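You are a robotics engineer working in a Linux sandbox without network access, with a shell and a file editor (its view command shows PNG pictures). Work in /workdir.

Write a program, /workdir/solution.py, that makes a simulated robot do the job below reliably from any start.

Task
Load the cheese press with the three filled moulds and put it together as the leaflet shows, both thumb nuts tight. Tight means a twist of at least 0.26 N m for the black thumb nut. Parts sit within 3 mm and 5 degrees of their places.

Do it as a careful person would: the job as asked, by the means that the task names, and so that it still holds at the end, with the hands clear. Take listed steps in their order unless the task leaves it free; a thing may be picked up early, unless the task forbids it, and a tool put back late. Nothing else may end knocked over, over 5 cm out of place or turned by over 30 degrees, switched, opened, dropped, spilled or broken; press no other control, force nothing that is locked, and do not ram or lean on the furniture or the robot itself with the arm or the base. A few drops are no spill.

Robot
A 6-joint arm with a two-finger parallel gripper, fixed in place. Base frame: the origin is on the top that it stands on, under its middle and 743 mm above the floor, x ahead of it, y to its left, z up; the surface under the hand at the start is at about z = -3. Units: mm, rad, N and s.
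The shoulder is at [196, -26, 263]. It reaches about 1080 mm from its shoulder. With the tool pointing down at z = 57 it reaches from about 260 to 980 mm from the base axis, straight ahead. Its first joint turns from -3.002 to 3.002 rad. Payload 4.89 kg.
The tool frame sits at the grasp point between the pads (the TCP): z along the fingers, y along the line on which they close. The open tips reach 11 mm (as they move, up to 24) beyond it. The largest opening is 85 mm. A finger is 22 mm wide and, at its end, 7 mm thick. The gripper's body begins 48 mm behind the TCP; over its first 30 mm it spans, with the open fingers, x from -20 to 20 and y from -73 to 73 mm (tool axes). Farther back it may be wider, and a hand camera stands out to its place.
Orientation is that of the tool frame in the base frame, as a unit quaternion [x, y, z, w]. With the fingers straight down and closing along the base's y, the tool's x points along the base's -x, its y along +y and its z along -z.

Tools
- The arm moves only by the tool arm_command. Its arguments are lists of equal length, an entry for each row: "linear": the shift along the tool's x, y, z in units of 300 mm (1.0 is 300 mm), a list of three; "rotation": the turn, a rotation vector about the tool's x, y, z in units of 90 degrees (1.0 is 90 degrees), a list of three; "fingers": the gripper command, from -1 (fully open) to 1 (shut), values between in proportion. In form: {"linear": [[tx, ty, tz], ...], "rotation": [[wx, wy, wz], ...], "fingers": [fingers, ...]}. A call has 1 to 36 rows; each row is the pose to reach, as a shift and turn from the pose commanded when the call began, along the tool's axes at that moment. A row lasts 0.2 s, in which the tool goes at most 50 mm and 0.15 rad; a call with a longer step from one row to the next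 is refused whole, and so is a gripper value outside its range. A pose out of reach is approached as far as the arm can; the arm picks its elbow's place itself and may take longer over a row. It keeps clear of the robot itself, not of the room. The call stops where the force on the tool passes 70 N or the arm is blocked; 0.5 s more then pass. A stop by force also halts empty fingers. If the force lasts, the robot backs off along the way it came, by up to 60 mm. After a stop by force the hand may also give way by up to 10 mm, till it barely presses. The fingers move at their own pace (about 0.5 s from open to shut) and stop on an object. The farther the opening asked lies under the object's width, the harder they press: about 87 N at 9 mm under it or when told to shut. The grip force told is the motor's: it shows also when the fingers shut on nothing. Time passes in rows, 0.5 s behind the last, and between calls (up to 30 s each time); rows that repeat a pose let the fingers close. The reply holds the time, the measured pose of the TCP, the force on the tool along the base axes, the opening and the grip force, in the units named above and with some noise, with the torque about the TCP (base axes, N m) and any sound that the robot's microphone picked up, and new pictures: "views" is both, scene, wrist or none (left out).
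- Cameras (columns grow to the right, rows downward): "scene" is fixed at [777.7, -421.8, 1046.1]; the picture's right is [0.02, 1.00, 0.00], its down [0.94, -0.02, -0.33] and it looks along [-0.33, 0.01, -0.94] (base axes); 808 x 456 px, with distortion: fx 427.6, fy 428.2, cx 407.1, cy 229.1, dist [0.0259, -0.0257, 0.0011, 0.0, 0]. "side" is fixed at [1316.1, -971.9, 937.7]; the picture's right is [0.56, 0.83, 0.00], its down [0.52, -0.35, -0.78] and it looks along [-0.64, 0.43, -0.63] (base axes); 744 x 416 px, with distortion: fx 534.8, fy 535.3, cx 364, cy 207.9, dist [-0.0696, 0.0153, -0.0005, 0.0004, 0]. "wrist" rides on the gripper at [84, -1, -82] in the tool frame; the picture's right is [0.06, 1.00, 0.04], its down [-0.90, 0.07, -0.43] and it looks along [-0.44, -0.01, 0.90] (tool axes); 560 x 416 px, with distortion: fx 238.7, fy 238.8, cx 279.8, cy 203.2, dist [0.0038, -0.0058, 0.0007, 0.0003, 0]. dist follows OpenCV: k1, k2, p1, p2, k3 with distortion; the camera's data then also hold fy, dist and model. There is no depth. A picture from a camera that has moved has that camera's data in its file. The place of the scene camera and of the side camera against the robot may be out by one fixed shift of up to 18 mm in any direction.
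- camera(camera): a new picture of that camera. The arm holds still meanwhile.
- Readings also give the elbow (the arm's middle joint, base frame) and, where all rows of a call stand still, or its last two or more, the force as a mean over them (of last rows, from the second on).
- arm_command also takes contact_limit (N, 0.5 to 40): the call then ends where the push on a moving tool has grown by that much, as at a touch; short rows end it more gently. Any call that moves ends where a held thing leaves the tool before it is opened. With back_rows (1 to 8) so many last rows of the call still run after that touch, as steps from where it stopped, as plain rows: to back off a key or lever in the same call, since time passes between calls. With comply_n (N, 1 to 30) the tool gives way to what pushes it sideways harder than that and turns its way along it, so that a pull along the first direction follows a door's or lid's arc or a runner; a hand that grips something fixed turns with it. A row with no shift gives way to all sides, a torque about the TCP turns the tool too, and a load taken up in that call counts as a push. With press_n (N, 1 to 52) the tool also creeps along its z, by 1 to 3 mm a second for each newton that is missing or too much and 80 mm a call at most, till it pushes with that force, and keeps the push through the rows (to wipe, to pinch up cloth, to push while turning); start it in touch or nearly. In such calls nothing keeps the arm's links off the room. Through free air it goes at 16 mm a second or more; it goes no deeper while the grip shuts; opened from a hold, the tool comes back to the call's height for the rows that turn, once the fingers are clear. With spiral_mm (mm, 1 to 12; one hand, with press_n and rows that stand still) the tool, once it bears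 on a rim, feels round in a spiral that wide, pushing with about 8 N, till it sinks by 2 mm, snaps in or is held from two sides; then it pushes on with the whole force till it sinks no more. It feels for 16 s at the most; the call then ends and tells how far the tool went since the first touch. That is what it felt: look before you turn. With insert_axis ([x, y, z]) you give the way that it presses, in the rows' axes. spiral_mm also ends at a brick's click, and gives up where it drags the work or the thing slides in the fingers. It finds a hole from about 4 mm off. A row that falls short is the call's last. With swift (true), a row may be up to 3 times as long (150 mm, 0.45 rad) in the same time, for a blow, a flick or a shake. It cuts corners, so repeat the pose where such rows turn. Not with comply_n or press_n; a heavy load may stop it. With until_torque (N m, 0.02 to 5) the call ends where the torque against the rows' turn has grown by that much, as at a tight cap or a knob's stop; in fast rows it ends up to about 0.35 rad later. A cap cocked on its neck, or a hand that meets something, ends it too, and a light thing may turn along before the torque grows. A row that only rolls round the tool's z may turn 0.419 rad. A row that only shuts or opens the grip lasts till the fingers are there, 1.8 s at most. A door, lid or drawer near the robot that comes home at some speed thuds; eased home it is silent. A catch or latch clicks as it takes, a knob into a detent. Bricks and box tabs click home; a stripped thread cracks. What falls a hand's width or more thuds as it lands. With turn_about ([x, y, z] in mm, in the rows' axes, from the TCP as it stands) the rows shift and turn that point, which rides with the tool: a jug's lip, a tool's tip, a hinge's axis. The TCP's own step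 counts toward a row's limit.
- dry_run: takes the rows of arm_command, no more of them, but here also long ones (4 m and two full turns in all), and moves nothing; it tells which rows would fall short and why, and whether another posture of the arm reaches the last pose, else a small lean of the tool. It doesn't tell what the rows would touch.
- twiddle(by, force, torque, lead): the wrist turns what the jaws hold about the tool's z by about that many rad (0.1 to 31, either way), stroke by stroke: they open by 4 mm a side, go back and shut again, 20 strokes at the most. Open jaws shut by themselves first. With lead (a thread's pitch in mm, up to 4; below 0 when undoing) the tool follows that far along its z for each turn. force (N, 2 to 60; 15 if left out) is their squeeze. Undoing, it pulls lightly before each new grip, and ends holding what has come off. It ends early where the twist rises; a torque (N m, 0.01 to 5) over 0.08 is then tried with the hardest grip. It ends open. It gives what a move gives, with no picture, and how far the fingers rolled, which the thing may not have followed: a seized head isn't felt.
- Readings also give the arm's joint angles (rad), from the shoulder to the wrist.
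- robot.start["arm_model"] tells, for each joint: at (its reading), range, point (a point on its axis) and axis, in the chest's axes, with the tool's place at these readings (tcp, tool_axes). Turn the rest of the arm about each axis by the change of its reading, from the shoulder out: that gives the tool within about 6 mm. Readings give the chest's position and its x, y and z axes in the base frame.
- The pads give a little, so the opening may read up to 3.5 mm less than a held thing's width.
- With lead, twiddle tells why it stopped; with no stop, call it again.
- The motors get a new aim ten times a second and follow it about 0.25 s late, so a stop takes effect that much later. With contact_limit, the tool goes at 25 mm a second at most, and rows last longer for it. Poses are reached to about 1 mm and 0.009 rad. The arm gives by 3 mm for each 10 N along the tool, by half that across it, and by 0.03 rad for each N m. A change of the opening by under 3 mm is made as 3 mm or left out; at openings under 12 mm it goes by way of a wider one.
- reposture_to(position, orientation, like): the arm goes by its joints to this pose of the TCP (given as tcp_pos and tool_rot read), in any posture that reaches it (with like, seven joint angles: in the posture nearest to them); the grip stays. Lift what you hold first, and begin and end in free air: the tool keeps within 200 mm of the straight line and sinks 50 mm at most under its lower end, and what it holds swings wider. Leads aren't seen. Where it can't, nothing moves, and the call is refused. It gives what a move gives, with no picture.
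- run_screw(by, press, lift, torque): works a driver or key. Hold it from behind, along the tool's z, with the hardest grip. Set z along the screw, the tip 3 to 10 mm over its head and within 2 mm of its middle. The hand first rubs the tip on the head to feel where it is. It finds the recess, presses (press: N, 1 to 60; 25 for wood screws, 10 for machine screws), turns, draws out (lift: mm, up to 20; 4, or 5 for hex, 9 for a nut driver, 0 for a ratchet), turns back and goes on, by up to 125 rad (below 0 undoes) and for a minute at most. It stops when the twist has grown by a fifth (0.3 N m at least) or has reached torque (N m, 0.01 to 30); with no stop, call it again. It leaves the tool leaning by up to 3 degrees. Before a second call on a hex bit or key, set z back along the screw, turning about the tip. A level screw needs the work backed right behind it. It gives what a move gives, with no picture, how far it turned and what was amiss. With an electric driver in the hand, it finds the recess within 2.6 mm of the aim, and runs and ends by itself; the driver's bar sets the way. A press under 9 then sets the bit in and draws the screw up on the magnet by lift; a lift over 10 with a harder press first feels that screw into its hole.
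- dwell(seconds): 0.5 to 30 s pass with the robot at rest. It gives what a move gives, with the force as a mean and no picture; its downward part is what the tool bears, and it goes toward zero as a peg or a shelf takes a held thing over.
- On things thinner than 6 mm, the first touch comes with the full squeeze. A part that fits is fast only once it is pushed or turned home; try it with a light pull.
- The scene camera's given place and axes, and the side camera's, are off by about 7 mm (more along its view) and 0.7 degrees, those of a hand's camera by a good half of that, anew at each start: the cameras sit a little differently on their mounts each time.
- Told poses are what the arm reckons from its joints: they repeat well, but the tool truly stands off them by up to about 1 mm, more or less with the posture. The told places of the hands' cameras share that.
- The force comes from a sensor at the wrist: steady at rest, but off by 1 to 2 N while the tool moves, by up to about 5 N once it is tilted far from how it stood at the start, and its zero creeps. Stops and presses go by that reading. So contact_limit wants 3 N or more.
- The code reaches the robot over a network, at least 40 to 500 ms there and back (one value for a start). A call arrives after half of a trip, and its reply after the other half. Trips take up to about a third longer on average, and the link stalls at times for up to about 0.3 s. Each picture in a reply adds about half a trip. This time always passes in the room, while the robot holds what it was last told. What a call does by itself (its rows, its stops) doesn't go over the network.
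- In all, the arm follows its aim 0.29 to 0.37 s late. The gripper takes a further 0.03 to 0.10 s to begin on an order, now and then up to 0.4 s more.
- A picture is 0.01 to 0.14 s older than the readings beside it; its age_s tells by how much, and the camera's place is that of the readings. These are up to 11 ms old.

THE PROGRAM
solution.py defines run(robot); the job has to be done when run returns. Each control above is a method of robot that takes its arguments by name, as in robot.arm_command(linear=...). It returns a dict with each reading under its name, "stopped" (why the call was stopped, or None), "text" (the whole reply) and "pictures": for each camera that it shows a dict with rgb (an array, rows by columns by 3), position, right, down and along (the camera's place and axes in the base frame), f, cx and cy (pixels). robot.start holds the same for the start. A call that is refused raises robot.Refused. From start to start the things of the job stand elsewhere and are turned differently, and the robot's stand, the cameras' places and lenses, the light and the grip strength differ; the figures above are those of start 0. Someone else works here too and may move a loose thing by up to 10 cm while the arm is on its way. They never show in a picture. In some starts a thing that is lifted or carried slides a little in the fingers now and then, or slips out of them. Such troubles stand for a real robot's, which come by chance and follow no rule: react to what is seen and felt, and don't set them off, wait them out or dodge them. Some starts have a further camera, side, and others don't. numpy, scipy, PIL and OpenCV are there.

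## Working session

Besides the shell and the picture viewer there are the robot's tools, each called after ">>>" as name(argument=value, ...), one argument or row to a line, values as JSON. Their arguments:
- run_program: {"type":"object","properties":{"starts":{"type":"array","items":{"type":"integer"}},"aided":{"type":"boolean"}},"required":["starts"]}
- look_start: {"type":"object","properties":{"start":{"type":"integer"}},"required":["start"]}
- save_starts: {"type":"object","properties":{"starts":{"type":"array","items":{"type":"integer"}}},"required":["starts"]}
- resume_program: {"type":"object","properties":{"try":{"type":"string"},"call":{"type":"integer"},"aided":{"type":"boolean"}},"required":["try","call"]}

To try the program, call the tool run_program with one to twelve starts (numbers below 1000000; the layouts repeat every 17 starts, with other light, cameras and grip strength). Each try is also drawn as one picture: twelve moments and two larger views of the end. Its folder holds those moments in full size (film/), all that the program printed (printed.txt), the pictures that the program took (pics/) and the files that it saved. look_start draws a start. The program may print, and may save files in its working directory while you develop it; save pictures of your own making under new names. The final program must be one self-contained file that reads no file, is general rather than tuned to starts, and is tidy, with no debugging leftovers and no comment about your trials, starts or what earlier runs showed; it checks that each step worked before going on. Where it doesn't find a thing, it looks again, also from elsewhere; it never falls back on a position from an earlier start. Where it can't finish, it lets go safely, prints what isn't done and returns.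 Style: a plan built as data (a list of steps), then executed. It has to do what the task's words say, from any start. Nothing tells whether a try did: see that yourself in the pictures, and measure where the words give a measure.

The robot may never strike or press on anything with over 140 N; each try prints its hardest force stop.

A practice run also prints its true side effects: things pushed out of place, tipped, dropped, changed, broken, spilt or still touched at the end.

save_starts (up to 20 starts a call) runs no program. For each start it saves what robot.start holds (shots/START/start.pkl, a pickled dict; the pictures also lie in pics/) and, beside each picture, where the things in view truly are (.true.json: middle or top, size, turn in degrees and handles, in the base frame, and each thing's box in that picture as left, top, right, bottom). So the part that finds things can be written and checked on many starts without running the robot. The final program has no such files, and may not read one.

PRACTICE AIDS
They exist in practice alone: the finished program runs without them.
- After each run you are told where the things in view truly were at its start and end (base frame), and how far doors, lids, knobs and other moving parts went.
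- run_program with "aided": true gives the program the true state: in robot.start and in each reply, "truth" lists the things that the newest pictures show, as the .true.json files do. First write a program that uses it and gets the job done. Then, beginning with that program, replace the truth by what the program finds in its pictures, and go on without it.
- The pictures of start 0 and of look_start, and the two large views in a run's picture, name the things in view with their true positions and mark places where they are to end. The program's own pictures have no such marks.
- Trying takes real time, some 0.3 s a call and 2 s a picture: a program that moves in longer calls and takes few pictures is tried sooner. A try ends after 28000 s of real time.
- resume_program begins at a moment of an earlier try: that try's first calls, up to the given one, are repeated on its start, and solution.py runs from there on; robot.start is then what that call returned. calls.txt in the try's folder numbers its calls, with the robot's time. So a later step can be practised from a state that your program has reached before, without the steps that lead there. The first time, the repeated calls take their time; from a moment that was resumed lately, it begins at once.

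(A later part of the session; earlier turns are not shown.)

```bash
cd /workdir && cat dev/d_see.py dev/debug.py dev/exp1.py dev/exp2.py dev/load.py
```

```text
# --------------------------------------------------------------------------------------- seeing

def hand_boxes(opening):
    """The fingers, their links, the gripper's body and the camera, in the tool frame."""
    half = opening / 2
    tip = finger_reach(opening)
    sizes = [(11, half, half + 7.5, 20, 0), (11, half, half + 14, 38, 20), (19, max(half - 14, 0), half + 31, 62, 38)]
    return [Box((-x, x), (sign * inner, sign * outer), (tip - back, tip - front))
            for x, inner, outer, back, front in sizes for sign in SIGNS] + [
        Box((-20, 20), (-55 - 0.43 * half, 55 + 0.43 * half), (-100, tip - 62)),
        Box((-55, 40), (-42, 42), (-150, -78)), Box((40, 104), (-20, 20), (-125, -72))]


def finger_reach(opening):
    """How far the finger tips stand beyond the TCP."""
    return np.sqrt(57.0 ** 2 - (opening / 2 - 6) ** 2) - 33.3


class View:
    """A picture and the place it was taken from."""

    def __init__(self, picture, opening=None):
        self.rgb = cv2.GaussianBlur(picture["rgb"].astype(np.float32), (0, 0), 0.7)
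        self.told = np.eye(4)
        self.told[:3] = np.transpose([picture[key] for key in ("right", "down", "along", "position")])
        self.told = pose(self.told[:3, 3], turn_of(self.told))
        self.T = self.told
        self.tool = None
        self.opening = opening
        self.focal = np.array([picture["f"], picture.get("fy", picture["f"])])
        self.centre = np.array([picture["cx"], picture["cy"]])
        self.dist = np.array(picture.get("dist", np.zeros(5)), float)
        self.cast = np.zeros(2)

    def tones(self):
        """Red and blue against green, free of the camera's colour cast, and the brightness."""
        log = np.log(self.rgb + 8)
        return log[..., 0] - log[..., 1] - self.cast[0], log[..., 2] - log[..., 1] - self.cast[1], self.rgb.mean(-1)

    def colour_cast(self, around):
        """The commonest tone around a point, which is that of the steel table."""
        points = grid(around, 330, 6).reshape(-1, 3)
        tones = self.sample(self.project(points), np.dstack(self.tones()).astype(np.float32))[self.shows(points)]
        tones = tones[(tones[:, 2] > 45) & (tones[:, 2] < 235), :2] + self.cast
        cast = np.zeros(2)
        for width in (0.15, 0.1, 0.06, 0.04, 0.04):
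            weight = np.exp(-0.5 * (norm(tones - cast) / width) ** 2)
            cast = weight @ tones / (weight.sum() + 1e-9)
        return cast

    def pixels(self, local):
        """Where points, given in the camera's frame, show."""
        xy = np.clip(local[..., :2] / np.maximum(local[..., 2:], 1e-3), -1.7, 1.7)
        x, y = xy[..., 0], xy[..., 1]
        k1, k2, p1, p2, k3 = self.dist
        r2 = x * x + y * y
        gain = 1 + r2 * (k1 + r2 * (k2 + r2 * k3))
        bent = np.stack([x * gain + 2 * p1 * x * y + p2 * (r2 + 2 * x * x),
                         y * gain + p1 * (r2 + 2 * y * y) + 2 * p2 * x * y], -1)
        corner = 1.15 * norm(self.centre / self.focal)
        return np.where(r2[..., None] < corner ** 2, bent, xy * 2) * self.focal + self.centre

    def project(self, points):
        return self.pixels(apply(inverse(self.T), points))

    def rays(self, pixels):
        plain = (np.array(pixels, float).reshape(-1, 1, 2) - self.centre) / self.focal
        xy = cv2.undistortPoints(plain, np.eye(3), self.dist)[:, 0]
        return np.c_[xy, np.ones(len(xy))] @ self.T[:3, :3].T

    def middle(self):
        """Where the camera's axis meets the level of the robot's foot."""
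        return self.T[:3, 3] - self.T[:3, 2] * self.T[2, 3] / self.T[2, 2]

    def shows(self, points, margin=3):
        """Which points lie in the picture and are not behind the hand."""
        pixels = self.project(points)
        size = np.array(self.rgb.shape[1::-1])
        good = np.all((pixels > margin) & (pixels < size - 1 - margin), -1)
        if self.tool is not None:
            to_tool = inverse(self.tool)
            eye, local = apply(to_tool, self.T[:3, 3]), apply(to_tool, points)
            for box in hand_boxes(self.opening)[:7]:
                good &= ~Box(*zip(box.low - 1.5, box.high + 1.5)).hides(eye, local)
        return good

    def sample(self, pixels, image=None):
        image = self.rgb if image is None else image
        flat = pixels.reshape(-1, pixels.shape[-2], 2).astype(np.float32)
        values = cv2.remap(image, flat, None, cv2.INTER_LINEAR, borderMode=cv2.BORDER_REPLICATE)
        return values.reshape(pixels.shape[:-1] + image.shape[2:])

    def edges_near(self, pixels, normals, reach):
        """The offset along each normal to the likeliest edge, and that edge's contrast."""
        steps = np.arange(-np.ceil(2 * reach) - 2, np.ceil(2 * reach) + 3) / 2
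        across = pixels[:, None] + steps[:, None] * normals[:, None]
        along = (normals[:, ::-1] * (1, -1))[:, None]
        profile = sum(self.sample(across + k * along) for k in (-1.2, 0, 1.2)) / 3
        slope = norm(profile[:, 2:] - profile[:, :-2])
        left, middle, right = slope[:, :-2], slope[:, 1:-1], slope[:, 2:]
        worth = middle * (middle >= left) * (middle > right) * np.exp(-(steps[2:-2] / reach) ** 2)
        pick = np.arange(len(pixels)), worth.argmax(1)
        fine = 0.25 * (right[pick] - left[pick]) / np.maximum(2 * middle[pick] - left[pick] - right[pick], 1e-6)
        found = worth[pick] > 0
        return np.where(found, steps[2:-2][pick[1]] + fine, reach), middle[pick] * found


class Match:
    """A shape's edges, paired with the edges next to them in one view."""

    def __init__(self, shape, view, to_camera, reach, others):
        self.view = view
        points, along, number = shape.edges(np.linalg.inv(to_camera)[:3, 3])
        world = apply(view.T @ to_camera, points)
        seen = view.shows(world)
        for other in others:
            seen &= ~other.hides(view.T[:3, 3], world)
        self.points, along, self.number = points[seen], along[seen], number[seen]
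        self.pixels = view.pixels(apply(to_camera, self.points))
        run = view.pixels(apply(to_camera, self.points + along * 0.5)) - self.pixels
        self.normals = unit(run)[:, ::-1] * (1, -1)
        self.offset = self.contrast = self.share = np.zeros(len(self.points))
        if len(self.points):
            self.offset, self.contrast = view.edges_near(self.pixels, self.normals, reach)
            gap = self.pixels[:, None] - self.pixels
            crowded = ((self.number[:, None] != self.number) & (norm(gap) < 4 + shape.spacing * norm(run)[:, None])
                       & (np.abs((gap * self.normals[:, None]).sum(-1)) < 3)).any(1)
            self.share = np.minimum(norm(run) * shape.spacing, 1) * np.where(crowded, 0.25, 1)
            self.share *= np.where((self.points[:, 2] < 0.01) & ((view.T @ to_camera)[2, 2] > 0.8), 0.3, 1)
        self.weight = self.share * self.contrast ** 2 / (self.contrast ** 2 + 8.0 ** 2)

    def errors(self, to_camera):
        moved = self.view.pixels(apply(to_camera, self.points)) - self.pixels
        return (moved * self.normals).sum(1) - self.offset


class Fit:
    """Fits a shape's edges to views.

    place(x, view) gives the matrix from the shape to the camera; x is expected within spread of 0.
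    """

    def __init__(self, shape, views, place, spread, reaches=(6, 4, 3, 2, 2), others=()):
        spread = np.asarray(spread, float)
        free = np.flatnonzero(spread)
        self.x = np.zeros(len(spread))

        def errors(x):
            return np.concatenate([match.errors(place(x, match.view)) for match in self.matches])

        for reach in reaches:
            self.matches = [Match(shape, view, place(self.x, view), reach, others) for view in views]
            weight = np.concatenate([match.weight for match in self.matches])
            error = errors(self.x)
            slopes = np.stack([(errors(self.x + 0.01 * step) - error) * 100 for step in np.diag(spread)[free]], 1)
            change = np.zeros(len(free))
            for width in np.geomspace(reach, max(0.12 * reach, 0.35), 6):
                trust = weight / (1 + ((error + slopes @ change) / width) ** 2)
                change = -np.linalg.solve(slopes.T @ (slopes * trust[:, None]) + np.eye(len(free)),
                                          slopes.T @ (trust * error) + self.x[free] / spread[free])
            self.x[free] += change * spread[free]
        self.error = errors(self.x)
        share = np.concatenate([match.share for match in self.matches])
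        self.amount = share.sum()
        self.support = (weight * np.exp(-(self.error / 1.2) ** 2)).sum() / max(self.amount, 8)



# ---- development wrapper
import pickle as _pk, time as _tm, sys as _sys, traceback as _tb
np.set_printoptions(suppress=True, linewidth=200, precision=2)
_LOG=[]; _N=[0]; _F=open('dbg.txt','w'); _T=[0]
def _p(*a): print(f'[{_N[0]} {_T[0]:.0f}s]',*a,file=_F,flush=True)
def _d(t): return f"{t.kind.name} {t.at.round(1)} yaw {np.degrees(yaw_of(t.T)):.1f} tilt {np.degrees(tilt_of(t.T)):.1f} sc {t.score:.2f}" if t else None
def _rel(a,b):
    m=a.point((0,0,a.kind.height/2))-b.point((0,0,b.kind.height/2)); return f"d {m.round(2)} r {np.degrees(turn_of(a.T@inverse(b.T))).round(2)} sc {a.score:.2f}"
class _Spy:
    def __init__(s,r): s.r=r; s.start=r.start; s.Refused=r.Refused; s.drop=None
    def dropper(s,k):
        pts=np.vstack([[0,0,0],k['linear']])*300; d=np.cumsum(norm(np.diff(pts,axis=0)))
        if 'contact_limit' in k or 'press_n' in k: s.drop=None; return s.r.arm_command(**k)
        if d[-1]<s.drop: s.drop-=d[-1]; return s.r.arm_command(**k)
        i=int(np.argmax(d>=s.drop)); m=min(i+3,len(d)); f=k['fingers'][0]; s.drop=None; i=min(i+1,m-1)
        s.r.arm_command(linear=k['linear'][:m],rotation=k['rotation'][:m],fingers=[f]*i+[max(f-.9,-1)]*(m-i))
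        r=s.r.arm_command(linear=[[0,0,0]],rotation=[[0,0,0]],fingers=[f]); r['stopped']='INJECTED: the held thing left the tool'; return r
    def __getattr__(s,n):
        def call(**k):
            _N[0]+=1; r=s.dropper(k) if n=='arm_command' and s.drop else getattr(s.r,n)(**k); _T[0]=r.get('time',_T[0])
            if n!='camera':
                known=('stopped','mean force','time','tcp_pos','tool_rot','wrist_force','moment','opening','gripper_force','joint','elbow','chest')
                extra=[l for l in r['text'].split('\n') if not l.startswith(known)]
                _p('   .',n if n!='arm_command' else len(k['linear']),{a:b for a,b in k.items() if a not in('linear','rotation','fingers','insert_axis')} or '',r['tcp_pos'],'roll',r['joint angles'][6],'F',r['wrist_force'],'M',r['moment'],'o',r['opening'],r['gripper_force'],('STOP '+str(r['stopped']).split('; the commanded')[0]) if r['stopped'] else '',extra or '')
            if 'truth' in r: s.truth=r['truth']
            s.last=r
            return r
        return call
def _wrap(cls,name,after):
    f=getattr(cls,name,None)
    if f is None: return
    def g(self,*a,**k):
        pre=dict(vars(self))
        try: r=f(self,*a,**k)
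        except Trouble as e: _p('TROUBLE in',name,e); raise
        after(self,pre,r,*a); return r
    setattr(cls,name,g)
def _pack(t): return t and (t.kind.name,t.T,t.scale,t.score)
def _look(s,pre,v,*a):
    _LOG.append(dict(n=_N[0],tag=_sys._getframe(2).f_code.co_name,pictures=s.robot.last['pictures'],tool=v.tool,T=v.T,opening=v.opening,cast=v.cast,truth=s.robot.last.get('truth'),base=_pack(s.base),leaflet=_pack(s.leaflet),held=_pack(s.held),loose=[_pack(t) for t in s.loose],fitted=[_pack(t) for t in s.fitted.values()]))
_wrap(Cell,'look',_look); _wrap(Cell,'overview',_look)
_wrap(Cell,'calibrate',lambda s,p,r,*a:_p('calib',round(r,2),_d(s.base),round(s.base.scale*290,1),s.mount_error[:3,3],np.degrees(turn_of(s.mount_error))))
_wrap(Cell,'find_parts',lambda s,p,r,*a:_p('leaflet',_d(s.leaflet),'\n   '+'\n   '.join(map(_d,s.loose))))
_wrap(Cell,'scan',lambda s,p,r,*a:_p('scan +',[_d(t) for t in s.loose if t not in p['loose']],'-',[_d(t) for t in p['loose'] if all(norm(t.at-u.at)>20 for u in s.loose)]))
_wrap(Job,'approach',lambda s,p,r,*a:_p('approach',_d(r)))
_wrap(Job,'plan_grip',lambda s,p,r,*a:_p('  grip',a[0].kind.name,round(r[0],1),'lean',round(180-np.degrees(tilt_of(r[1]))),'open',round(r[2])))
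_wrap(Job,'take',lambda s,p,r,*a:_p('held',_d(s.held),'seen',_rel(s.held_seen,s.held)))
_wrap(Job,'lower',lambda s,p,r,*a:_p('lowered',r,a[0].kind.name,s.base.local((s.arm.T@s.held.T)[:3,3])-(a[0].x,0,a[0].seat),'F',s.arm.force))
_wrap(Job,'feel_in',lambda s,p,r,*a:_p('  spiral ->',round(s.felt(),1)))
_wrap(Job,'feel_plate',lambda s,p,r,*a:_p('plate',s.plate,'seen',s.base.point(PLATE*UP)[2]))
_wrap(Job,'shows_well',lambda s,p,r,*a:_p('  shows',_sys._getframe(2).f_code.co_name,a[0].kind.name,round(r,2)))
_wrap(Job,'check_hold',lambda s,p,r,*a:_p('  hold',r,'' if r else 'SLIDE '+_rel(s.held,p['held'])))
_wrap(Job,'check_base',lambda s,p,r,*a:_p('  base',r,_rel(s.base,p['base']),[round(x,2) for x in _SB[-2:]]))
_SB=[]
_wrap(Job,'see_base',lambda s,p,r,*a:_SB.append(float(r.score)))
_wrap(Job,'start_thread',lambda s,p,r,*a:_p('thread',r,s.arm.force))
for _n in ('screw','level','tighten'): _wrap(Job,_n,lambda s,p,r,*a,_n=_n:_p(_n,r,{k:round(float(v)/2/np.pi,2) for k,v in s.turned.items()}))
for _n in ('seat','reach_for','put_back','refind_base','grip_nut','find_press','travel','line_up'): _wrap(Job,_n,lambda *a:0)
_ex=Job.execute
def _execute(s,step):
    _p('=== STEP',describe(step),step.x,'real',round(_tm.time()-_T0)); _pk.dump(_LOG,open('log.pkl','wb')) if 0 else 0
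    return _ex(s,step)
Job.execute=_execute
_T0=_tm.time()
_run=run
def run(robot):
    t0=_tm.time()
    try: _run(_Spy(robot))
    except Exception: _p(_tb.format_exc()); print(_tb.format_exc()[-400:])
    finally:
        _p('real',round(_tm.time()-t0),'cpu',round(_tm.process_time())); _pk.dump(_LOG,open('log.pkl','wb'))

def _truth(job,tag):
    r=job.robot.camera(camera='scene').get('truth',[])+job.robot.camera(camera='wrist').get('truth',[])
    r={(t['name'],tuple(t['centre'])):t for t in r}.values()
    _p('TRUTH',tag,[(t['name'].split()[-1],t['foot_top_z'][0],t['yaw']) for t in sorted(r,key=lambda t:(t['name'],job.base.local(t['centre'])[0])) if any(n in t['name'] for n in ('nut','base','spring'))],{k:round(float(v)/2/np.pi,2) for k,v in job.turned.items()})
def _run(robot):
    job=Job(robot); arm=job.arm
    for step in PLAN:
        job.execute(step)
        if step.kind is NUT: _truth(job,step.action)
    for k in (1,-1):
        step=Step('fit',NUT,POST_X*k); _p('=== STEP undo',k)
        job.grip_nut(step,10)
        for n in range(10): arm.twist(-0.03)
        for n in range(8): arm.twist(-0.1)
        job.let_go(); _truth(job,'undone')

def _run(robot):
    job=Job(robot); arm=job.arm
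    rng=np.random.default_rng(int(abs(robot.start['pictures']['scene']['position'][0])*10))
    job.find_press(); job.find_parts()
    word={NUT:'nut',SPRING:'spring',FOLLOWER:'follower',MOULD:'mould',STEEL:'steel top',WOOD:'wooden',BLOCK:'block'}
    dropped=[]
    loose=job.is_loose
    job.is_loose=lambda t: loose(t) and not any(k is t.kind and norm((c-t.at)[:2])<35 for k,c in dropped)
    for kind in (BLOCK,MOULD,NUT,FOLLOWER,SPRING,MOULD,NUT,FOLLOWER,SPRING,MOULD,FOLLOWER,WOOD,STEEL):
        step=next(s for s in PLAN if s.kind is kind); _p('=== STEP drop',kind.name)
        try:
            job.take(step)
            job.overview(); before=[t['centre'] for t in robot.truth if word[kind] in t['name']]+[t.point((0,0,kind.height/2)) for t in job.loose if t.kind is kind]+[c for k,c in dropped if k is kind]
            robot.drop=rng.uniform(20,190)
            try: job.line_up(step)
            except Trouble: pass
            robot.drop=None
            job.let_go(); job.look(); seen=list(robot.truth)
            job.stand_back(); job.overview(); seen=list(robot.truth)+seen
            if 'side' in robot.start['pictures']: job.overview('side'); seen+=robot.truth
            new=[t for t in seen if word[kind] in t['name'] and all(norm(np.subtract(t['centre'],c))>20 for c in before)]
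            if not new: _p('LOST'); continue
            _p('DROPPED',len(_LOG),new[0]); c=np.array(new[0]['centre']); dropped.append((kind,c))
            if c[2]>-50: job.view_round(c+np.r_[rng.normal(0,5,2),0]+(60*UP if kind.long else 0))
        except Trouble: job.held=None; job.let_go()
import pickle,glob,json,sys,time,os
for f in sorted(glob.glob('/workdir/dev/[a-z]_*.py')): exec(compile(open(f).read(),f,'exec'))
def reading_pose(r): return pose(r['tcp_pos'],Rotation.from_quat(r['tool_rot']).as_rotvec())
def wrist_views(L):
    V=[]
    for r in L:
        if 'wrist' in r['pictures']:
            v=View(r['pictures']['wrist'],r['opening']); v.tool=reading_pose(r); v.tag=r['tag']; v.truth=r.get('truth'); V.append(v)
    return V
def draw(m,k=3,size=None):
    im=cv2.resize(np.clip(m.view.rgb,0,255).astype(np.uint8),None,fx=k,fy=k,interpolation=cv2.INTER_CUBIC)
    for p,n,o,w in zip(m.pixels,m.normals,m.offset,m.weight):
        a=tuple(np.int32(np.round((p+.5)*k-.5))); b=tuple(np.int32(np.round((p+n*o+.5)*k-.5)))
        cv2.line(im,a,b,(255,255,0),1); cv2.circle(im,a,1,(255,0,255) if w>.4 else (0,255,255),-1)
    if size and len(m.pixels):
        c=(m.pixels.min(0)+m.pixels.max(0))/2*k; h=(np.ptp(m.pixels,axis=0).max()/2+10)*k
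        f=size/(2*h); im=cv2.warpAffine(im,np.array([[f,0,-f*(c[0]-h)],[0,f,-f*(c[1]-h)]]),(size,size),flags=cv2.INTER_AREA)
    elif size: im=cv2.resize(im,(size,size))
    return im
def sheet(ims,nc,name='tmp/o.png'):
    ims=list(ims)
    while len(ims)%nc: ims.append(ims[0]*0)
    cv2.imwrite(name,np.vstack([np.hstack(ims[i:i+nc]) for i in range(0,len(ims),nc)])[...,::-1])
def log_view(r):
    cam,p=list(r['pictures'].items())[0]
    v=View(p,r['opening']); v.T=r['T']; v.tool=r['tool']; v.cast=r['cast']; v.truth=r['truth']; return v
KINDS={k.name:k for k in (BASE,BLOCK,MOULD,FOLLOWER,WOOD,SPRING,STEEL,NUT,LEAFLET)}
def unpack(t): return t and Thing(KINDS[t[0]],*t[1:])
def kind_of(name): return next((k for w,k in (('nut',NUT),('spring',SPRING),('follower',FOLLOWER),('mould',MOULD),('steel top',STEEL),('wooden',WOOD),('block',BLOCK)) if w in name),None)
def crop(v,c,r,size):
    p=v.project(c); h=r*v.focal[0]/(apply(inverse(v.T),c)[2]); f=size/(2*h)
    M=np.array([[f,0,-f*(p[0]-h)],[0,f,-f*(p[1]-h)]])
    return cv2.warpAffine(np.clip(v.rgb,0,255).astype(np.uint8),M,(size,size),flags=cv2.INTER_CUBIC),M
```

```bash
cd /workdir && ls runs tmp tmp/drops | head -120; cat tmp/ringfall.py; cat tmp/show.py
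```

```text
runs:
002_start0
003_start0
004_start0
004_start1
004_start15
004_start5
007_start3
008_start3
009_start3
010_start3
011_start3
012_start3
013_start3
014_start3
015_start0
015_start1
015_start15
015_start4
016_start0
016_start15
016_start3
017_start0
017_start1
017_start11
017_start15
017_start2
017_start3
017_start6
017_start8
018_start10
018_start12
018_start13
018_start2
018_start5
018_start6
018_start7
018_start9

tmp:
1.txt
a.png
a.png.pkl
apptruth.py
b.png
cal.py
col.py
det.py
dims.py
drops
exp2.py
exp3.py
exp4.py
flip.py
h.py
heldtruth.py
heldview.py
leaf.png
leaf_00.png
leaf_02.png
leaf_03.png
leaf_04.png
leaf_05.png
leaf_06.png
leaf_07.png
leaf_08.png
leaf_09.png
leaf_10.png
leaf_11.png
leaf_12.png
leaf_13.png
leaf_14.png
leaf_15.png
leaf_16.png
leaf_17.png
leaf_19.png
leaf_20.png
leaf_21.png
leaf_22.png
leaf_23.png
leaf_24.png
leaf_25.png
leaf_26.png
leaf_27.png
leaf_28.png
leaf_30.png
leaf_31.png
leaf_32.png
leaf_33.png
leaf_34.png
leaf_35.png
leaf_36.png
leafhit.py
lf.py
m0.png
m12.png
m6.png
mkdrops.py
mont.py
nutfit.py
nuts.py
o.png
o.png.pkl
o1.png
ortho.py
reach.py
ringfall.py
scenefall.py
seedrops.py
show.py
sp.py
tr.py
wristfall.py

tmp/drops:
10_102_follower_0.pkl
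10_115_spring_0.pkl
10_128_mould_90.pkl
10_141_follower_0.pkl
10_154_wooden_0.pkl
exec(open('dev/load.py').read())
ims=[]; out={}
for f in sorted(glob.glob('tmp/drops/*')):
    if not any(w in f for w in sys.argv[2:]): continue
    d=pickle.load(open(f,'rb')); kind=kind_of(d['truth']['name'])
    V=[log_view(r) for r in d['ring']]; r=d['ring'][0]; base=unpack(r['base']); t0=time.time()
    tr=[min((t for t in v.truth if kind_of(t['name']) is kind),key=lambda t:norm(np.subtract(t['centre'],d['truth']['centre'])),default=d['truth']) for v in V]
    c=np.array(tr[1]['centre']); moved=np.ptp([t['centre'] for t in tr],axis=0).max()
    g=next(attitudes(kind,base.scale,np.r_[c[:2]+(7,-5),base.at[2]+4+min(kind.height,kind.width)/2],[0]))
    oth=[t for t in map(unpack,r['loose']) if norm(t.middle-c)>20]
    if kind.long:
        g=min(search(log_view(d['scene']),kind,base.scale,np.r_[c[:2],base.at[2]+12],100,2),key=lambda t:norm(t.middle-c),default=None)
        if not g: print(f,'none'); continue
        print('   guess',round(g.score,2),(g.middle-c).round(),end=' ')
    b=(measure_long if kind.long else measure_round)(g,V,oth)
    print(f[10:-4].ljust(20),'tilt',round(np.degrees(tilt_of(b.T))),'d',(b.middle-c).round(1),round(b.score,2),round(time.time()-t0,1))
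    out[f]=b.T
    if not f.endswith('_0.pkl') or b.score<0.6:
        row=[draw(Match(kind,v,inverse(v.T)@b.matrix,2,oth),4,180) for v in V]
        ims+=row+[row[0]*0]*(4-len(row))
sheet(ims,8,sys.argv[1]); pickle.dump(out,open(sys.argv[1]+'.pkl','wb'))
import pickle,sys,numpy as np,cv2
L=pickle.load(open(sys.argv[1]+'/log.pkl','rb'))
idx=eval(sys.argv[2]); sc=float(sys.argv[3]) if len(sys.argv)>3 else 1.4; nc=int(sys.argv[4]) if len(sys.argv)>4 else 2
ims=[]
for i in idx:
    p=list(L[i]['pictures'].values())[0]
    im=cv2.resize(p['rgb'],(int(560*sc),int(416*sc)),interpolation=cv2.INTER_CUBIC).copy()
    cv2.putText(im,f"{i} {L[i]['tag']}",(5,20),0,0.6,(255,255,0),2); ims.append(im)
while len(ims)%nc: ims.append(ims[0]*0)
cv2.imwrite('tmp/o.png',np.vstack([np.hstack(ims[i:i+nc]) for i in range(0,len(ims),nc)])[...,::-1])
```

View /workdir/start0/pics/000_side.png

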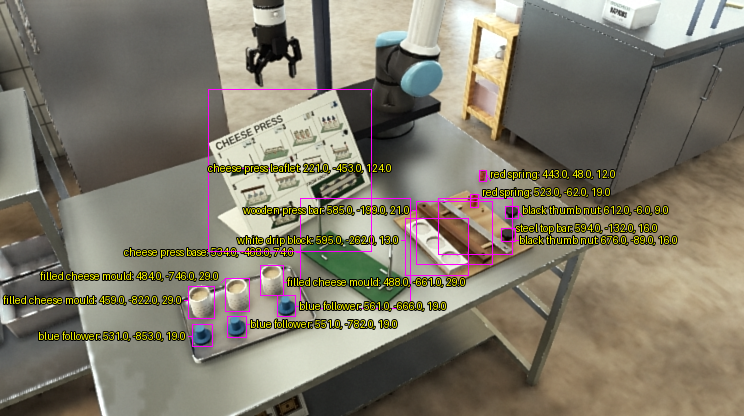

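```bash
cd /workdir && cat tmp/nuts.py && python3 tmp/nuts.py runs/017_start0 runs/017_start1 runs/017_start8 runs/017_start15 | cut -c1-330
```

```text
import sys,re
for run in sys.argv[1:]:
    print('=====',run); on=False; row=[]
    def flush():
        global row
        if row: print('    ',' '.join(row)); row=[]
    for l in open(run+'/dbg.txt'):
        if 'STEP level' in l: on=True
        if 'TRUTH' in l and not on: print(l[:230].rstrip())
        if not on: continue
        if 'Traceback' in l: break
        m=re.search(r'\. (\d+) (\{.*\})? ?\[(.*?)\] roll (\S+) F \[(.*?)\] M \[(.*?)\] o (\S+) (\S+)(.*)',l)
        if m:
            F=eval(m[5]); M=eval(m[6])
            if float(m[8])>5: row.append(f"{float(m[4]):.2f}:{M[2]:.2f}"+(f"(F{F[0]:.0f},{F[1]:.0f},{F[2]:.0f})" if max(map(abs,F))>5 else '')+('!' if 'STOP' in m[9] else ''))
            elif row and row[-1]!='|': row.append('|')
        elif 'STEP' in l or 'TRUTH' in l: flush(); print(l[:230].rstrip())
    flush()
===== runs/017_start0
[275 481s] TRUTH fit [('nut', 145.0, 109.0), ('nut', 4.0, 25.0), ('base', -3.0, -167.0), ('spring', 105.0, 138.0), ('spring', 105.0, 4.0)] {-122.0: 0.76}
[292 514s] TRUTH run_down [('nut', 142.0, -122.0), ('nut', 4.0, 25.0), ('base', -3.0, -167.0), ('spring', 105.0, 138.0), ('spring', 105.0, 4.0)] {-122.0: 3.4}
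[315 556s] TRUTH fit [('nut', 142.0, -122.0), ('nut', 146.0, -22.0), ('base', -3.0, -167.0), ('spring', 105.0, 138.0), ('spring', 105.0, 4.0)] {-122.0: 3.4, 122.0: 0.76}
[332 589s] TRUTH run_down [('nut', 142.0, -122.0), ('nut', 143.0, 107.0), ('base', -3.0, -167.0), ('spring', 105.0, 138.0), ('spring', 105.0, 4.0)] {-122.0: 3.4, 122.0: 3.4}
[332 589s] === STEP level thumb nut 122.0 real 869
     -2.83:0.03 2.87:0.01 | -2.83:0.00 2.88:0.01 | -2.82:0.02 0.87:-0.50! -2.12:-0.02 | -2.82:0.03 2.88:0.03 | -2.83:0.00 1.16:-0.11!
[362 663s] TRUTH level [('nut', 140.0, 45.0), ('nut', 140.0, 133.0), ('base', -3.0, -167.0), ('spring', 105.0, 138.0), ('spring', 105.0, 4.0)] {-122.0: 4.94, 122.0: 5.33}
[362 663s] === STEP tighten thumb nut -122.0 real 1037
     -2.83:-0.06(F-6,-1,1) -2.81:0.11 -2.77:0.07 -2.57:0.04(F-7,1,2) -2.38:0.12(F-6,3,2) -2.30:0.18 -2.27:0.10(F-6,3,2) -2.23:0.25 -2.21:0.16(F-7,3,3) -2.17:0.22 -2.15:0.20 -2.12:0.26 -2.08:0.25 -2.05:0.27 -2.02:0.24(F-6,2,1) -2.00:0.33 -1.96:0.26 -1.94:0.17(F-7,3,1) -1.91:0.32 -1.88:0.25(F-5,2,2) -1.85:0.39 -1.82:0.35 -1.79:0.4
[406 710s] TRUTH tighten [('nut', 140.0, -38.0), ('nut', 140.0, 132.0), ('base', -3.0, -168.0), ('spring', 105.0, 138.0), ('spring', 105.0, 3.0)] {-122.0: 5.18, 122.0: 5.33}
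[406 710s] === STEP tighten thumb nut 122.0 real 1183
     -2.83:0.01 -2.81:0.13 -2.77:0.15 -2.69:0.09 -2.62:0.15 -2.53:0.19(F-2,6,2) -2.50:0.23 -2.47:0.22(F-2,5,4) -2.44:0.10 -2.41:0.18 -2.38:0.22 -2.35:0.10 -2.33:0.24 -2.30:0.24 -2.26:0.15 -2.23:0.25 -2.20:0.04(F-4,6,4) -2.17:0.29 -2.14:0.18 -2.11:-0.03(F-5,6,5) -2.09:0.03(F-5,5,3) -1.89:0.24 -1.85:0.26 -1.83:0.46 -1.80:0.52 -1.7
[447 755s] TRUTH tighten [('nut', 140.0, -39.0), ('nut', 140.0, 65.0), ('base', -3.0, -170.0), ('spring', 105.0, 136.0), ('spring', 105.0, 1.0)] {-122.0: 5.18, 122.0: 5.52}
[447 755s] === STEP tighten thumb nut -122.0 real 1298
     -2.83:0.17 -2.81:0.10 -2.77:0.73 -2.75:0.20(F-5,1,3) -2.72:0.70 -2.69:0.10 -2.66:0.47 -2.63:0.63 -2.60:0.73 |
[467 777s] TRUTH tighten [('nut', 140.0, -50.0), ('nut', 140.0, 60.0), ('base', -3.0, -175.0), ('spring', 105.0, 131.0), ('spring', 105.0, -4.0)] {-122.0: 5.21, 122.0: 5.52}
[467 777s] === STEP stand back 0.0 real 1341
[468 783s] === STEP undo 1
     -2.83:-0.11 -2.85:0.11 -2.88:-0.01 -2.91:-0.44 -2.94:0.10 -2.97:-0.27 -3.00:-0.25(F-7,3,4) -3.03:-0.28 -3.05:0.14 -3.06:-0.02 -3.07:0.45 -3.07:0.16 -3.07:0.08 -3.07:0.16 -3.07:0.16(F-6,-1,-0) -3.07:0.43 -3.07:0.24 -3.07:0.10 -3.07:0.21(F-5,2,8) |
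[504 834s] TRUTH undone [('nut', 140.0, -40.0), ('nut', 140.0, 75.0), ('base', -3.0, -166.0), ('spring', 105.0, 140.0), ('spring', 105.0, 6.0)] {-122.0: 5.21, 122.0: 5.52}
[504 834s] === STEP undo -1
===== runs/017_start1
[274 447s] TRUTH fit [('nut', -1.0, -19.0), ('nut', 150.0, -77.0), ('base', -9.0, 149.0), ('spring', 105.0, 31.0), ('spring', 105.0, 73.0)] {-122.0: 0.74}
[291 481s] TRUTH run_down [('nut', -1.0, -19.0), ('nut', 147.0, 76.0), ('base', -9.0, 148.0), ('spring', 105.0, 31.0), ('spring', 105.0, 73.0)] {-122.0: 3.4}
[316 522s] TRUTH fit [('nut', 147.0, 79.0), ('nut', 150.0, -27.0), ('base', -9.0, 149.0), ('spring', 105.0, 31.0), ('spring', 105.0, 74.0)] {-122.0: 3.4, 122.0: 0.75}
[333 556s] TRUTH run_down [('nut', 147.0, 80.0), ('nut', 146.0, 104.0), ('base', -9.0, 150.0), ('spring', 105.0, 32.0), ('spring', 105.0, 74.0)] {-122.0: 3.4, 122.0: 3.4}
[333 556s] === STEP level thumb nut 122.0 real 882
     -2.82:-0.02(F4,5,1) 2.87:0.03(F8,-5,-1) | -2.82:-0.01 2.87:0.02 | -2.82:-0.03 2.88:0.01 | -2.82:-0.01 2.88:0.05 | -2.82:-0.02 -0.48:0.04(F-7,2,-1) | -2.82:-0.02 -1.92:-0.06! | 2.87:0.04 -2.02:-0.04 | -2.82:-0.02 2.87:-0.04 | -2.82:-0.03 2.87:-0.04 | -2.82:-0.01 2.87:0.01 | -2.82:0.01 2.87:-0.02 | -2.82:-0.01 2.22:-0.11!
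[402 730s] TRUTH level [('nut', 142.0, -75.0), ('nut', 142.0, -23.0), ('base', -9.0, 149.0), ('spring', 104.0, 32.0), ('spring', 105.0, 74.0)] {-122.0: 7.83, 122.0: 6.76}
[402 730s] === STEP tighten thumb nut -122.0 real 1244
     -2.83:-0.02 -2.80:0.06 -2.77:0.09 -2.69:0.12 -2.62:0.13 -2.53:0.15 -2.46:0.16 -2.42:0.13 -2.40:0.16 -2.36:0.15 -2.33:0.18 -2.31:0.19 -2.28:0.17 -2.24:0.18 -2.21:0.16 -2.19:0.19 -2.15:0.25 -2.12:0.17 -2.09:0.23 -2.06:0.27 -2.04:0.15 -2.00:0.26 -1.97:0.27 -1.94:0.19 -1.92:0.26 -1.89:0.28 -1.87:0.98(F-6,-2,-1) |
[436 763s] TRUTH tighten [('nut', 142.0, -129.0), ('nut', 142.0, -24.0), ('base', -9.0, 149.0), ('spring', 104.0, 31.0), ('spring', 105.0, 74.0)] {-122.0: 7.98, 122.0: 6.76}
[436 763s] === STEP tighten thumb nut 122.0 real 1325
     -2.82:-0.03 -2.80:0.11 -2.77:0.20 -2.74:0.22 -2.71:0.17 -2.68:0.09 -2.65:0.19 -2.62:0.06 -2.59:0.19 -2.56:0.23 -2.53:0.20 -2.50:0.22 -2.47:0.23 -2.44:0.24 -2.41:0.24 -2.38:0.15 -2.35:0.25 -2.32:0.27 -2.29:0.22 -2.27:0.25(F-8,3,4) -2.24:0.23 -2.20:0.23(F-11,5,4) -2.17:0.29 -2.15:0.23(F-13,7,10) -2.12:0.10(F-14,6,6) -2.09:0.2
[485 810s] TRUTH tighten [('nut', 142.0, -134.0), ('nut', 142.0, -98.0), ('base', -9.0, 144.0), ('spring', 104.0, 27.0), ('spring', 105.0, 69.0)] {-122.0: 7.98, 122.0: 6.98}
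[485 810s] === STEP tighten thumb nut -122.0 real 1477
     -2.82:0.14 -2.82:0.72 -2.81:1.35 |
[501 828s] TRUTH tighten [('nut', 142.0, -134.0), ('nut', 142.0, -98.0), ('base', -9.0, 144.0), ('spring', 104.0, 26.0), ('spring', 105.0, 69.0)] {-122.0: 7.99, 122.0: 6.98}
[501 828s] === STEP stand back 0.0 real 1505
[502 834s] === STEP undo 1
     -2.82:-0.05 -2.83:-0.55 -2.87:-0.35 -2.90:-0.42 -2.93:-0.58 -2.96:-0.43 -2.99:-0.38 -3.02:-0.37 -3.05:-0.46 -3.05:-0.25(F-5,-6,6) -3.05:-0.33(F-1,-8,-0) -3.05:-0.19(F-2,-8,3) -3.05:-0.41(F-4,-7,0) -3.05:-0.17(F-6,-6,5) -3.05:-0.18(F-3,-9,6) -3.05:-0.34(F-1,-10,1) -3.05:-0.26(F-0,-11,3) -3.05:-0.28(F1,-10,2) -3.05:-0.37(F0,-
[532 867s] TRUTH undone [('nut', 142.0, -136.0), ('nut', 142.0, -84.0), ('base', -9.0, 142.0), ('spring', 104.0, 24.0), ('spring', 105.0, 67.0)] {-122.0: 7.99, 122.0: 6.98}
[532 867s] === STEP undo -1
===== runs/017_start8
[324 599s] TRUTH fit [('nut', 146.0, 21.0), ('nut', 4.0, 122.0), ('base', -4.0, -175.0), ('spring', 105.0, -102.0), ('spring', 105.0, 47.0)] {-122.0: 0.75}
[341 635s] TRUTH run_down [('nut', 143.0, 146.0), ('nut', 4.0, 122.0), ('base', -4.0, -175.0), ('spring', 105.0, -102.0), ('spring', 105.0, 47.0)] {-122.0: 3.4}
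[365 677s] TRUTH fit [('nut', 143.0, 147.0), ('nut', 147.0, 72.0), ('base', -4.0, -175.0), ('spring', 105.0, -102.0), ('spring', 105.0, 47.0)] {-122.0: 3.4, 122.0: 0.76}
[382 715s] TRUTH run_down [('nut', 143.0, 147.0), ('nut', 144.0, -158.0), ('base', -4.0, -175.0), ('spring', 105.0, -102.0), ('spring', 105.0, 47.0)] {-122.0: 3.4, 122.0: 3.4}
[382 715s] === STEP level thumb nut 122.0 real 1084
     -2.83:-0.01 2.87:-0.02 | -2.83:-0.02 2.88:-0.02 | -2.82:-0.04 2.87:-0.02 | -2.83:-0.01 1.52:-0.14! -2.57:-0.04 | -2.82:0.01 2.87:0.04 | -2.82:-0.03 2.87:0.02 | -2.82:0.03 1.80:-0.09!
[422 826s] TRUTH level [('nut', 140.0, -50.0), ('nut', 140.0, -71.0), ('base', -4.0, -175.0), ('spring', 104.0, -102.0), ('spring', 105.0, 47.0)] {-122.0: 5.95, 122.0: 6.16}
[422 826s] === STEP tighten thumb nut -122.0 real 1350
     -2.83:-0.04 -2.80:0.12 -2.77:0.13 -2.69:0.16 -2.66:0.17 -2.64:0.12 -2.60:0.09 -2.52:0.20 -2.50:0.17 -2.46:0.17 -2.43:0.17 -2.41:0.16 -2.38:0.11 -2.34:0.17 -2.31:0.19 -2.29:0.19 -2.25:0.16 -2.23:0.20 -2.19:0.21 -2.16:0.22 -2.13:0.24 -2.10:0.24 -2.07:0.25 -2.04:0.23 -2.02:0.26 -1.99:0.23 -1.96:0.30 -1.93:0.26 -1.90:0.31 -1.87
[475 879s] TRUTH tighten [('nut', 140.0, -127.0), ('nut', 140.0, -71.0), ('base', -4.0, -175.0), ('spring', 104.0, -102.0), ('spring', 105.0, 47.0)] {-122.0: 6.18, 122.0: 6.16}
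[475 879s] === STEP tighten thumb nut 122.0 real 1533
     -2.82:-0.01 -2.80:0.08 -2.77:0.10 -2.69:0.11 -2.61:0.11 -2.53:0.13 -2.45:0.13 -2.37:0.15 -2.29:0.18 -2.26:0.15 -2.23:0.17 -2.20:0.16 -2.17:0.14 -2.14:0.15 -2.06:0.15 -1.98:0.16 -1.95:0.16 -1.92:0.16 -1.90:0.16 -1.86:0.20 -1.83:0.17 -1.80:0.16 -1.77:0.18 -1.74:0.18 -1.71:0.16 -1.68:0.16 -1.65:0.21 -1.63:0.17 -1.59:0.18 -1.57
[595 1009s] TRUTH tighten [('nut', 140.0, -127.0), ('nut', 140.0, 105.0), ('base', -4.0, -175.0), ('spring', 104.0, -102.0), ('spring', 104.0, 47.0)] {-122.0: 6.18, 122.0: 6.71}
[595 1009s] === STEP tighten thumb nut -122.0 real 1990
     -2.83:-0.06 -2.82:0.58 -2.78:0.55 |
[607 1023s] TRUTH tighten [('nut', 140.0, -127.0), ('nut', 140.0, 105.0), ('base', -4.0, -175.0), ('spring', 104.0, -102.0), ('spring', 104.0, 47.0)] {-122.0: 6.19, 122.0: 6.71}
[607 1023s] === STEP stand back 0.0 real 2011
[608 1029s] === STEP undo 1
     -2.82:0.10 -2.85:-0.28 -2.88:-0.28 -2.90:-0.16(F5,2,-0) -2.93:-0.19(F6,1,-0) -2.96:-0.30 -2.99:-0.17(F6,2,-0) -3.02:-0.36 -3.05:-0.28 -3.05:-0.03 -3.06:-0.32 -3.06:-0.05 -3.06:-0.22(F-8,-5,0) -3.06:-0.07(F-8,-6,-0) -3.07:0.19(F-11,-7,-0) -3.07:0.29(F-12,-6,-1) -3.07:0.28(F-12,-8,-0) -3.07:0.31(F-13,-8,3) -3.08:0.34(F-12,-8,
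[636 1062s] TRUTH undone [('nut', 140.0, -124.0), ('nut', 140.0, 121.0), ('base', -4.0, -172.0), ('spring', 104.0, -99.0), ('spring', 104.0, 50.0)] {-122.0: 6.19, 122.0: 6.71}
[636 1062s] === STEP undo -1
===== runs/017_start15
[275 521s] TRUTH fit [('nut', 152.0, -2.0), ('nut', 8.0, -135.0), ('base', 0.0, -167.0), ('spring', 111.0, -37.0), ('spring', 111.0, 69.0)] {-122.0: 0.75}
[292 560s] TRUTH run_down [('nut', 149.0, 126.0), ('nut', 8.0, -135.0), ('base', 0.0, -167.0), ('spring', 111.0, -37.0), ('spring', 111.0, 69.0)] {-122.0: 3.4}
[314 604s] TRUTH fit [('nut', 149.0, 126.0), ('nut', 153.0, -177.0), ('base', 0.0, -167.0), ('spring', 111.0, -37.0), ('spring', 111.0, 69.0)] {-122.0: 3.4, 122.0: 0.76}
[331 642s] TRUTH run_down [('nut', 149.0, 126.0), ('nut', 150.0, -47.0), ('base', 0.0, -167.0), ('spring', 111.0, -37.0), ('spring', 111.0, 69.0)] {-122.0: 3.4, 122.0: 3.4}
[331 642s] === STEP level thumb nut 122.0 real 983
     -2.83:0.02 2.88:0.02(F5,1,-1) | -2.83:0.02 2.88:0.01 | -2.83:-0.01 -1.16:-0.17! | 2.88:0.00 0.28:-0.01 | -2.83:0.02 2.87:-0.02 | -2.82:0.01 -0.31:-0.11!
[364 731s] TRUTH level [('nut', 148.0, 16.0), ('nut', 148.0, 74.0), ('base', 0.0, -167.0), ('spring', 111.0, -37.0), ('spring', 111.0, 69.0)] {-122.0: 4.71, 122.0: 5.07}
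[364 731s] === STEP tighten thumb nut -122.0 real 1186
     -2.83:-0.03 -2.81:0.10 -2.78:0.12 -2.71:0.10 -2.62:0.20 -2.60:0.17 -2.56:0.11 -2.53:0.18 -2.50:0.18 -2.47:0.19 -2.44:0.21 -2.41:0.22 -2.38:0.17 -2.36:0.23 -2.33:0.24 -2.29:0.17 -2.26:0.22 -2.23:0.22 -2.20:0.24 -2.17:0.20 -2.14:0.23 -2.11:0.26 -2.08:0.25 -2.05:0.25 -2.02:0.28 -1.99:0.26 -1.97:0.27 -1.94:0.26 -1.90:0.32 -1.87
[426 802s] TRUTH tighten [('nut', 147.0, -73.0), ('nut', 148.0, 74.0), ('base', 0.0, -167.0), ('spring', 111.0, -37.0), ('spring', 111.0, 69.0)] {-122.0: 4.98, 122.0: 5.07}
[426 802s] === STEP tighten thumb nut 122.0 real 1427
     -2.82:0.03 -2.81:0.22 -2.77:0.34 -2.75:0.37 -2.71:0.34 -2.69:0.40 -2.66:0.38 -2.63:0.45 -2.60:0.40 -2.57:0.42 -2.54:0.41 -2.51:0.35 -2.48:0.23 -2.44:0.24 -2.41:0.26 -2.38:0.33 -2.36:0.43 -2.33:0.43 -2.30:0.42 -2.27:0.46 -2.24:0.44 -2.21:0.43 -2.18:0.46 -2.15:0.54 -2.12:0.45 -2.09:0.47 -2.06:0.43 -2.03:0.48 -1.99:0.34 -1.97:
[467 855s] TRUTH tighten [('nut', 147.0, -73.0), ('nut', 148.0, 42.0), ('base', 0.0, -167.0), ('spring', 111.0, -37.0), ('spring', 111.0, 69.0)] {-122.0: 4.98, 122.0: 5.22}
[467 855s] === STEP tighten thumb nut -122.0 real 1580
     -2.82:0.19 -2.81:0.31 -2.77:0.25 -2.75:0.37 -2.72:0.38 -2.69:0.57 -2.67:0.63 |
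[483 876s] TRUTH tighten [('nut', 147.0, -74.0), ('nut', 148.0, 42.0), ('base', 0.0, -167.0), ('spring', 111.0, -37.0), ('spring', 111.0, 69.0)] {-122.0: 5.01, 122.0: 5.22}
[483 876s] === STEP stand back 0.0 real 1624
[484 882s] === STEP undo 1
     -2.83:-0.08 -2.84:-0.36 -2.87:-0.29 -2.91:-0.29 -2.94:-0.42 -2.96:-0.22 -2.99:-0.22 -3.02:-0.35 -3.05:-0.25 -3.06:-0.17 -3.06:-0.11 -3.06:-0.09 -3.06:-0.07 -3.06:-0.06(F-6,-4,0) -3.06:0.00 -3.06:0.10(F-6,-3,0) -3.06:0.04(F-4,-5,0) -3.06:0.02(F-6,-4,-0) -3.06:0.00(F-5,-5,0) |
[512 920s] TRUTH undone [('nut', 147.0, -72.0), ('nut', 148.0, 56.0), ('base', 0.0, -165.0), ('spring', 111.0, -35.0), ('spring', 111.0, 71.0)] {-122.0: 5.01, 122.0: 5.22}
[512 920s] === STEP undo -1
```

```bash
cd /workdir && timeout 570 python3 tmp/ringfall.py tmp/o.png mould nut 2>&1 | tail -40
```

```text
10_128_mould_90      tilt 89 d [ 0.7 -0.5  1.8] 0.94 3.1
10_34_mould_90       tilt 89 d [0.2 0.4 1.7] 0.94 3.5
10_47_nut_0          tilt 0 d [-0.5 -0.   1. ] 0.79 5.9
10_89_nut_53         tilt 50 d [0.3 0.  1.7] 0.63 5.0
12_138_mould_0       tilt 0 d [ 0.2 -0.1  1. ] 0.79 2.8
12_34_mould_0        tilt 0 d [-0.   0.   1.1] 0.89 3.0
12_47_nut_180        tilt 179 d [-0.5 -0.7  1.9] 0.85 5.8
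12_86_mould_0        tilt 0 d [-0.1 -0.8  0.9] 0.9 3.0
12_99_nut_53         tilt 53 d [-0.8  0.2  1. ] 0.62 5.0
13_138_mould_90      tilt 88 d [-0.5  0.   0.5] 0.96 2.6
13_34_mould_0        tilt 0 d [-0.3  0.6  0.8] 0.9 2.9
13_47_nut_47         tilt 44 d [-0.4  0.4  0.6] 0.67 4.5
13_86_mould_0        tilt 0 d [0.4 0.3 0.7] 0.9 2.8
13_99_nut_180        tilt 178 d [-0.  -0.6  2.2] 0.85 5.1
2_129_mould_90       tilt 88 d [ 0.3 -0.1  0.7] 0.78 2.7
2_34_mould_76        tilt 75 d [0.4 1.  1.1] 0.94 3.0
2_47_nut_155         tilt 157 d [0.1 0.6 2.3] 0.69 5.9
2_86_mould_0         tilt 0 d [0.5 0.  0.4] 0.87 2.9
2_99_nut_180         tilt 178 d [ 0.2 -0.4  1.7] 0.84 5.7
5_136_mould_0        tilt 0 d [-0.5  0.3  2. ] 0.93 2.9
5_34_mould_0         tilt 0 d [-0.3 -0.1  1.8] 0.94 3.1
5_47_nut_180         tilt 179 d [-0.1 -0.3  2.7] 0.82 6.3
5_88_mould_0         tilt 0 d [-0.1 -0.1  1.7] 0.9 3.1
6_36_mould_10        tilt 10 d [-0.4 -0.   0.2] 0.85 3.1
6_84_mould_90        tilt 89 d [-0.6 -0.1  0.7] 0.96 3.0
6_97_nut_0           tilt 1 d [-0.8 -0.5  0.2] 0.64 4.7
7_134_mould_90       tilt 88 d [-0.2 -0.2  0.7] 0.94 2.9
7_34_mould_90        tilt 89 d [-0.5 -0.1  0.6] 0.89 3.1
7_82_mould_90        tilt 89 d [-0.5  0.6  0.8] 0.98 2.7
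7_95_nut_180         tilt 179 d [ 0.1 -0.3  1.4] 0.65 4.8
9_138_mould_0        tilt 0 d [ 0.2 -0.4  0.7] 0.9 3.0
9_34_mould_180       tilt 179 d [ 0.3 -0.4 -0.1] 0.86 3.0
9_47_nut_90          tilt 88 d [ 0.1 -0.8  0.9] 0.49 5.7
9_86_mould_90        tilt 89 d [ 0.1 -0.3  0.6] 0.9 2.8
9_99_nut_0           tilt 2 d [ 0.4 -0.3  0.1] 0.59 4.7
```

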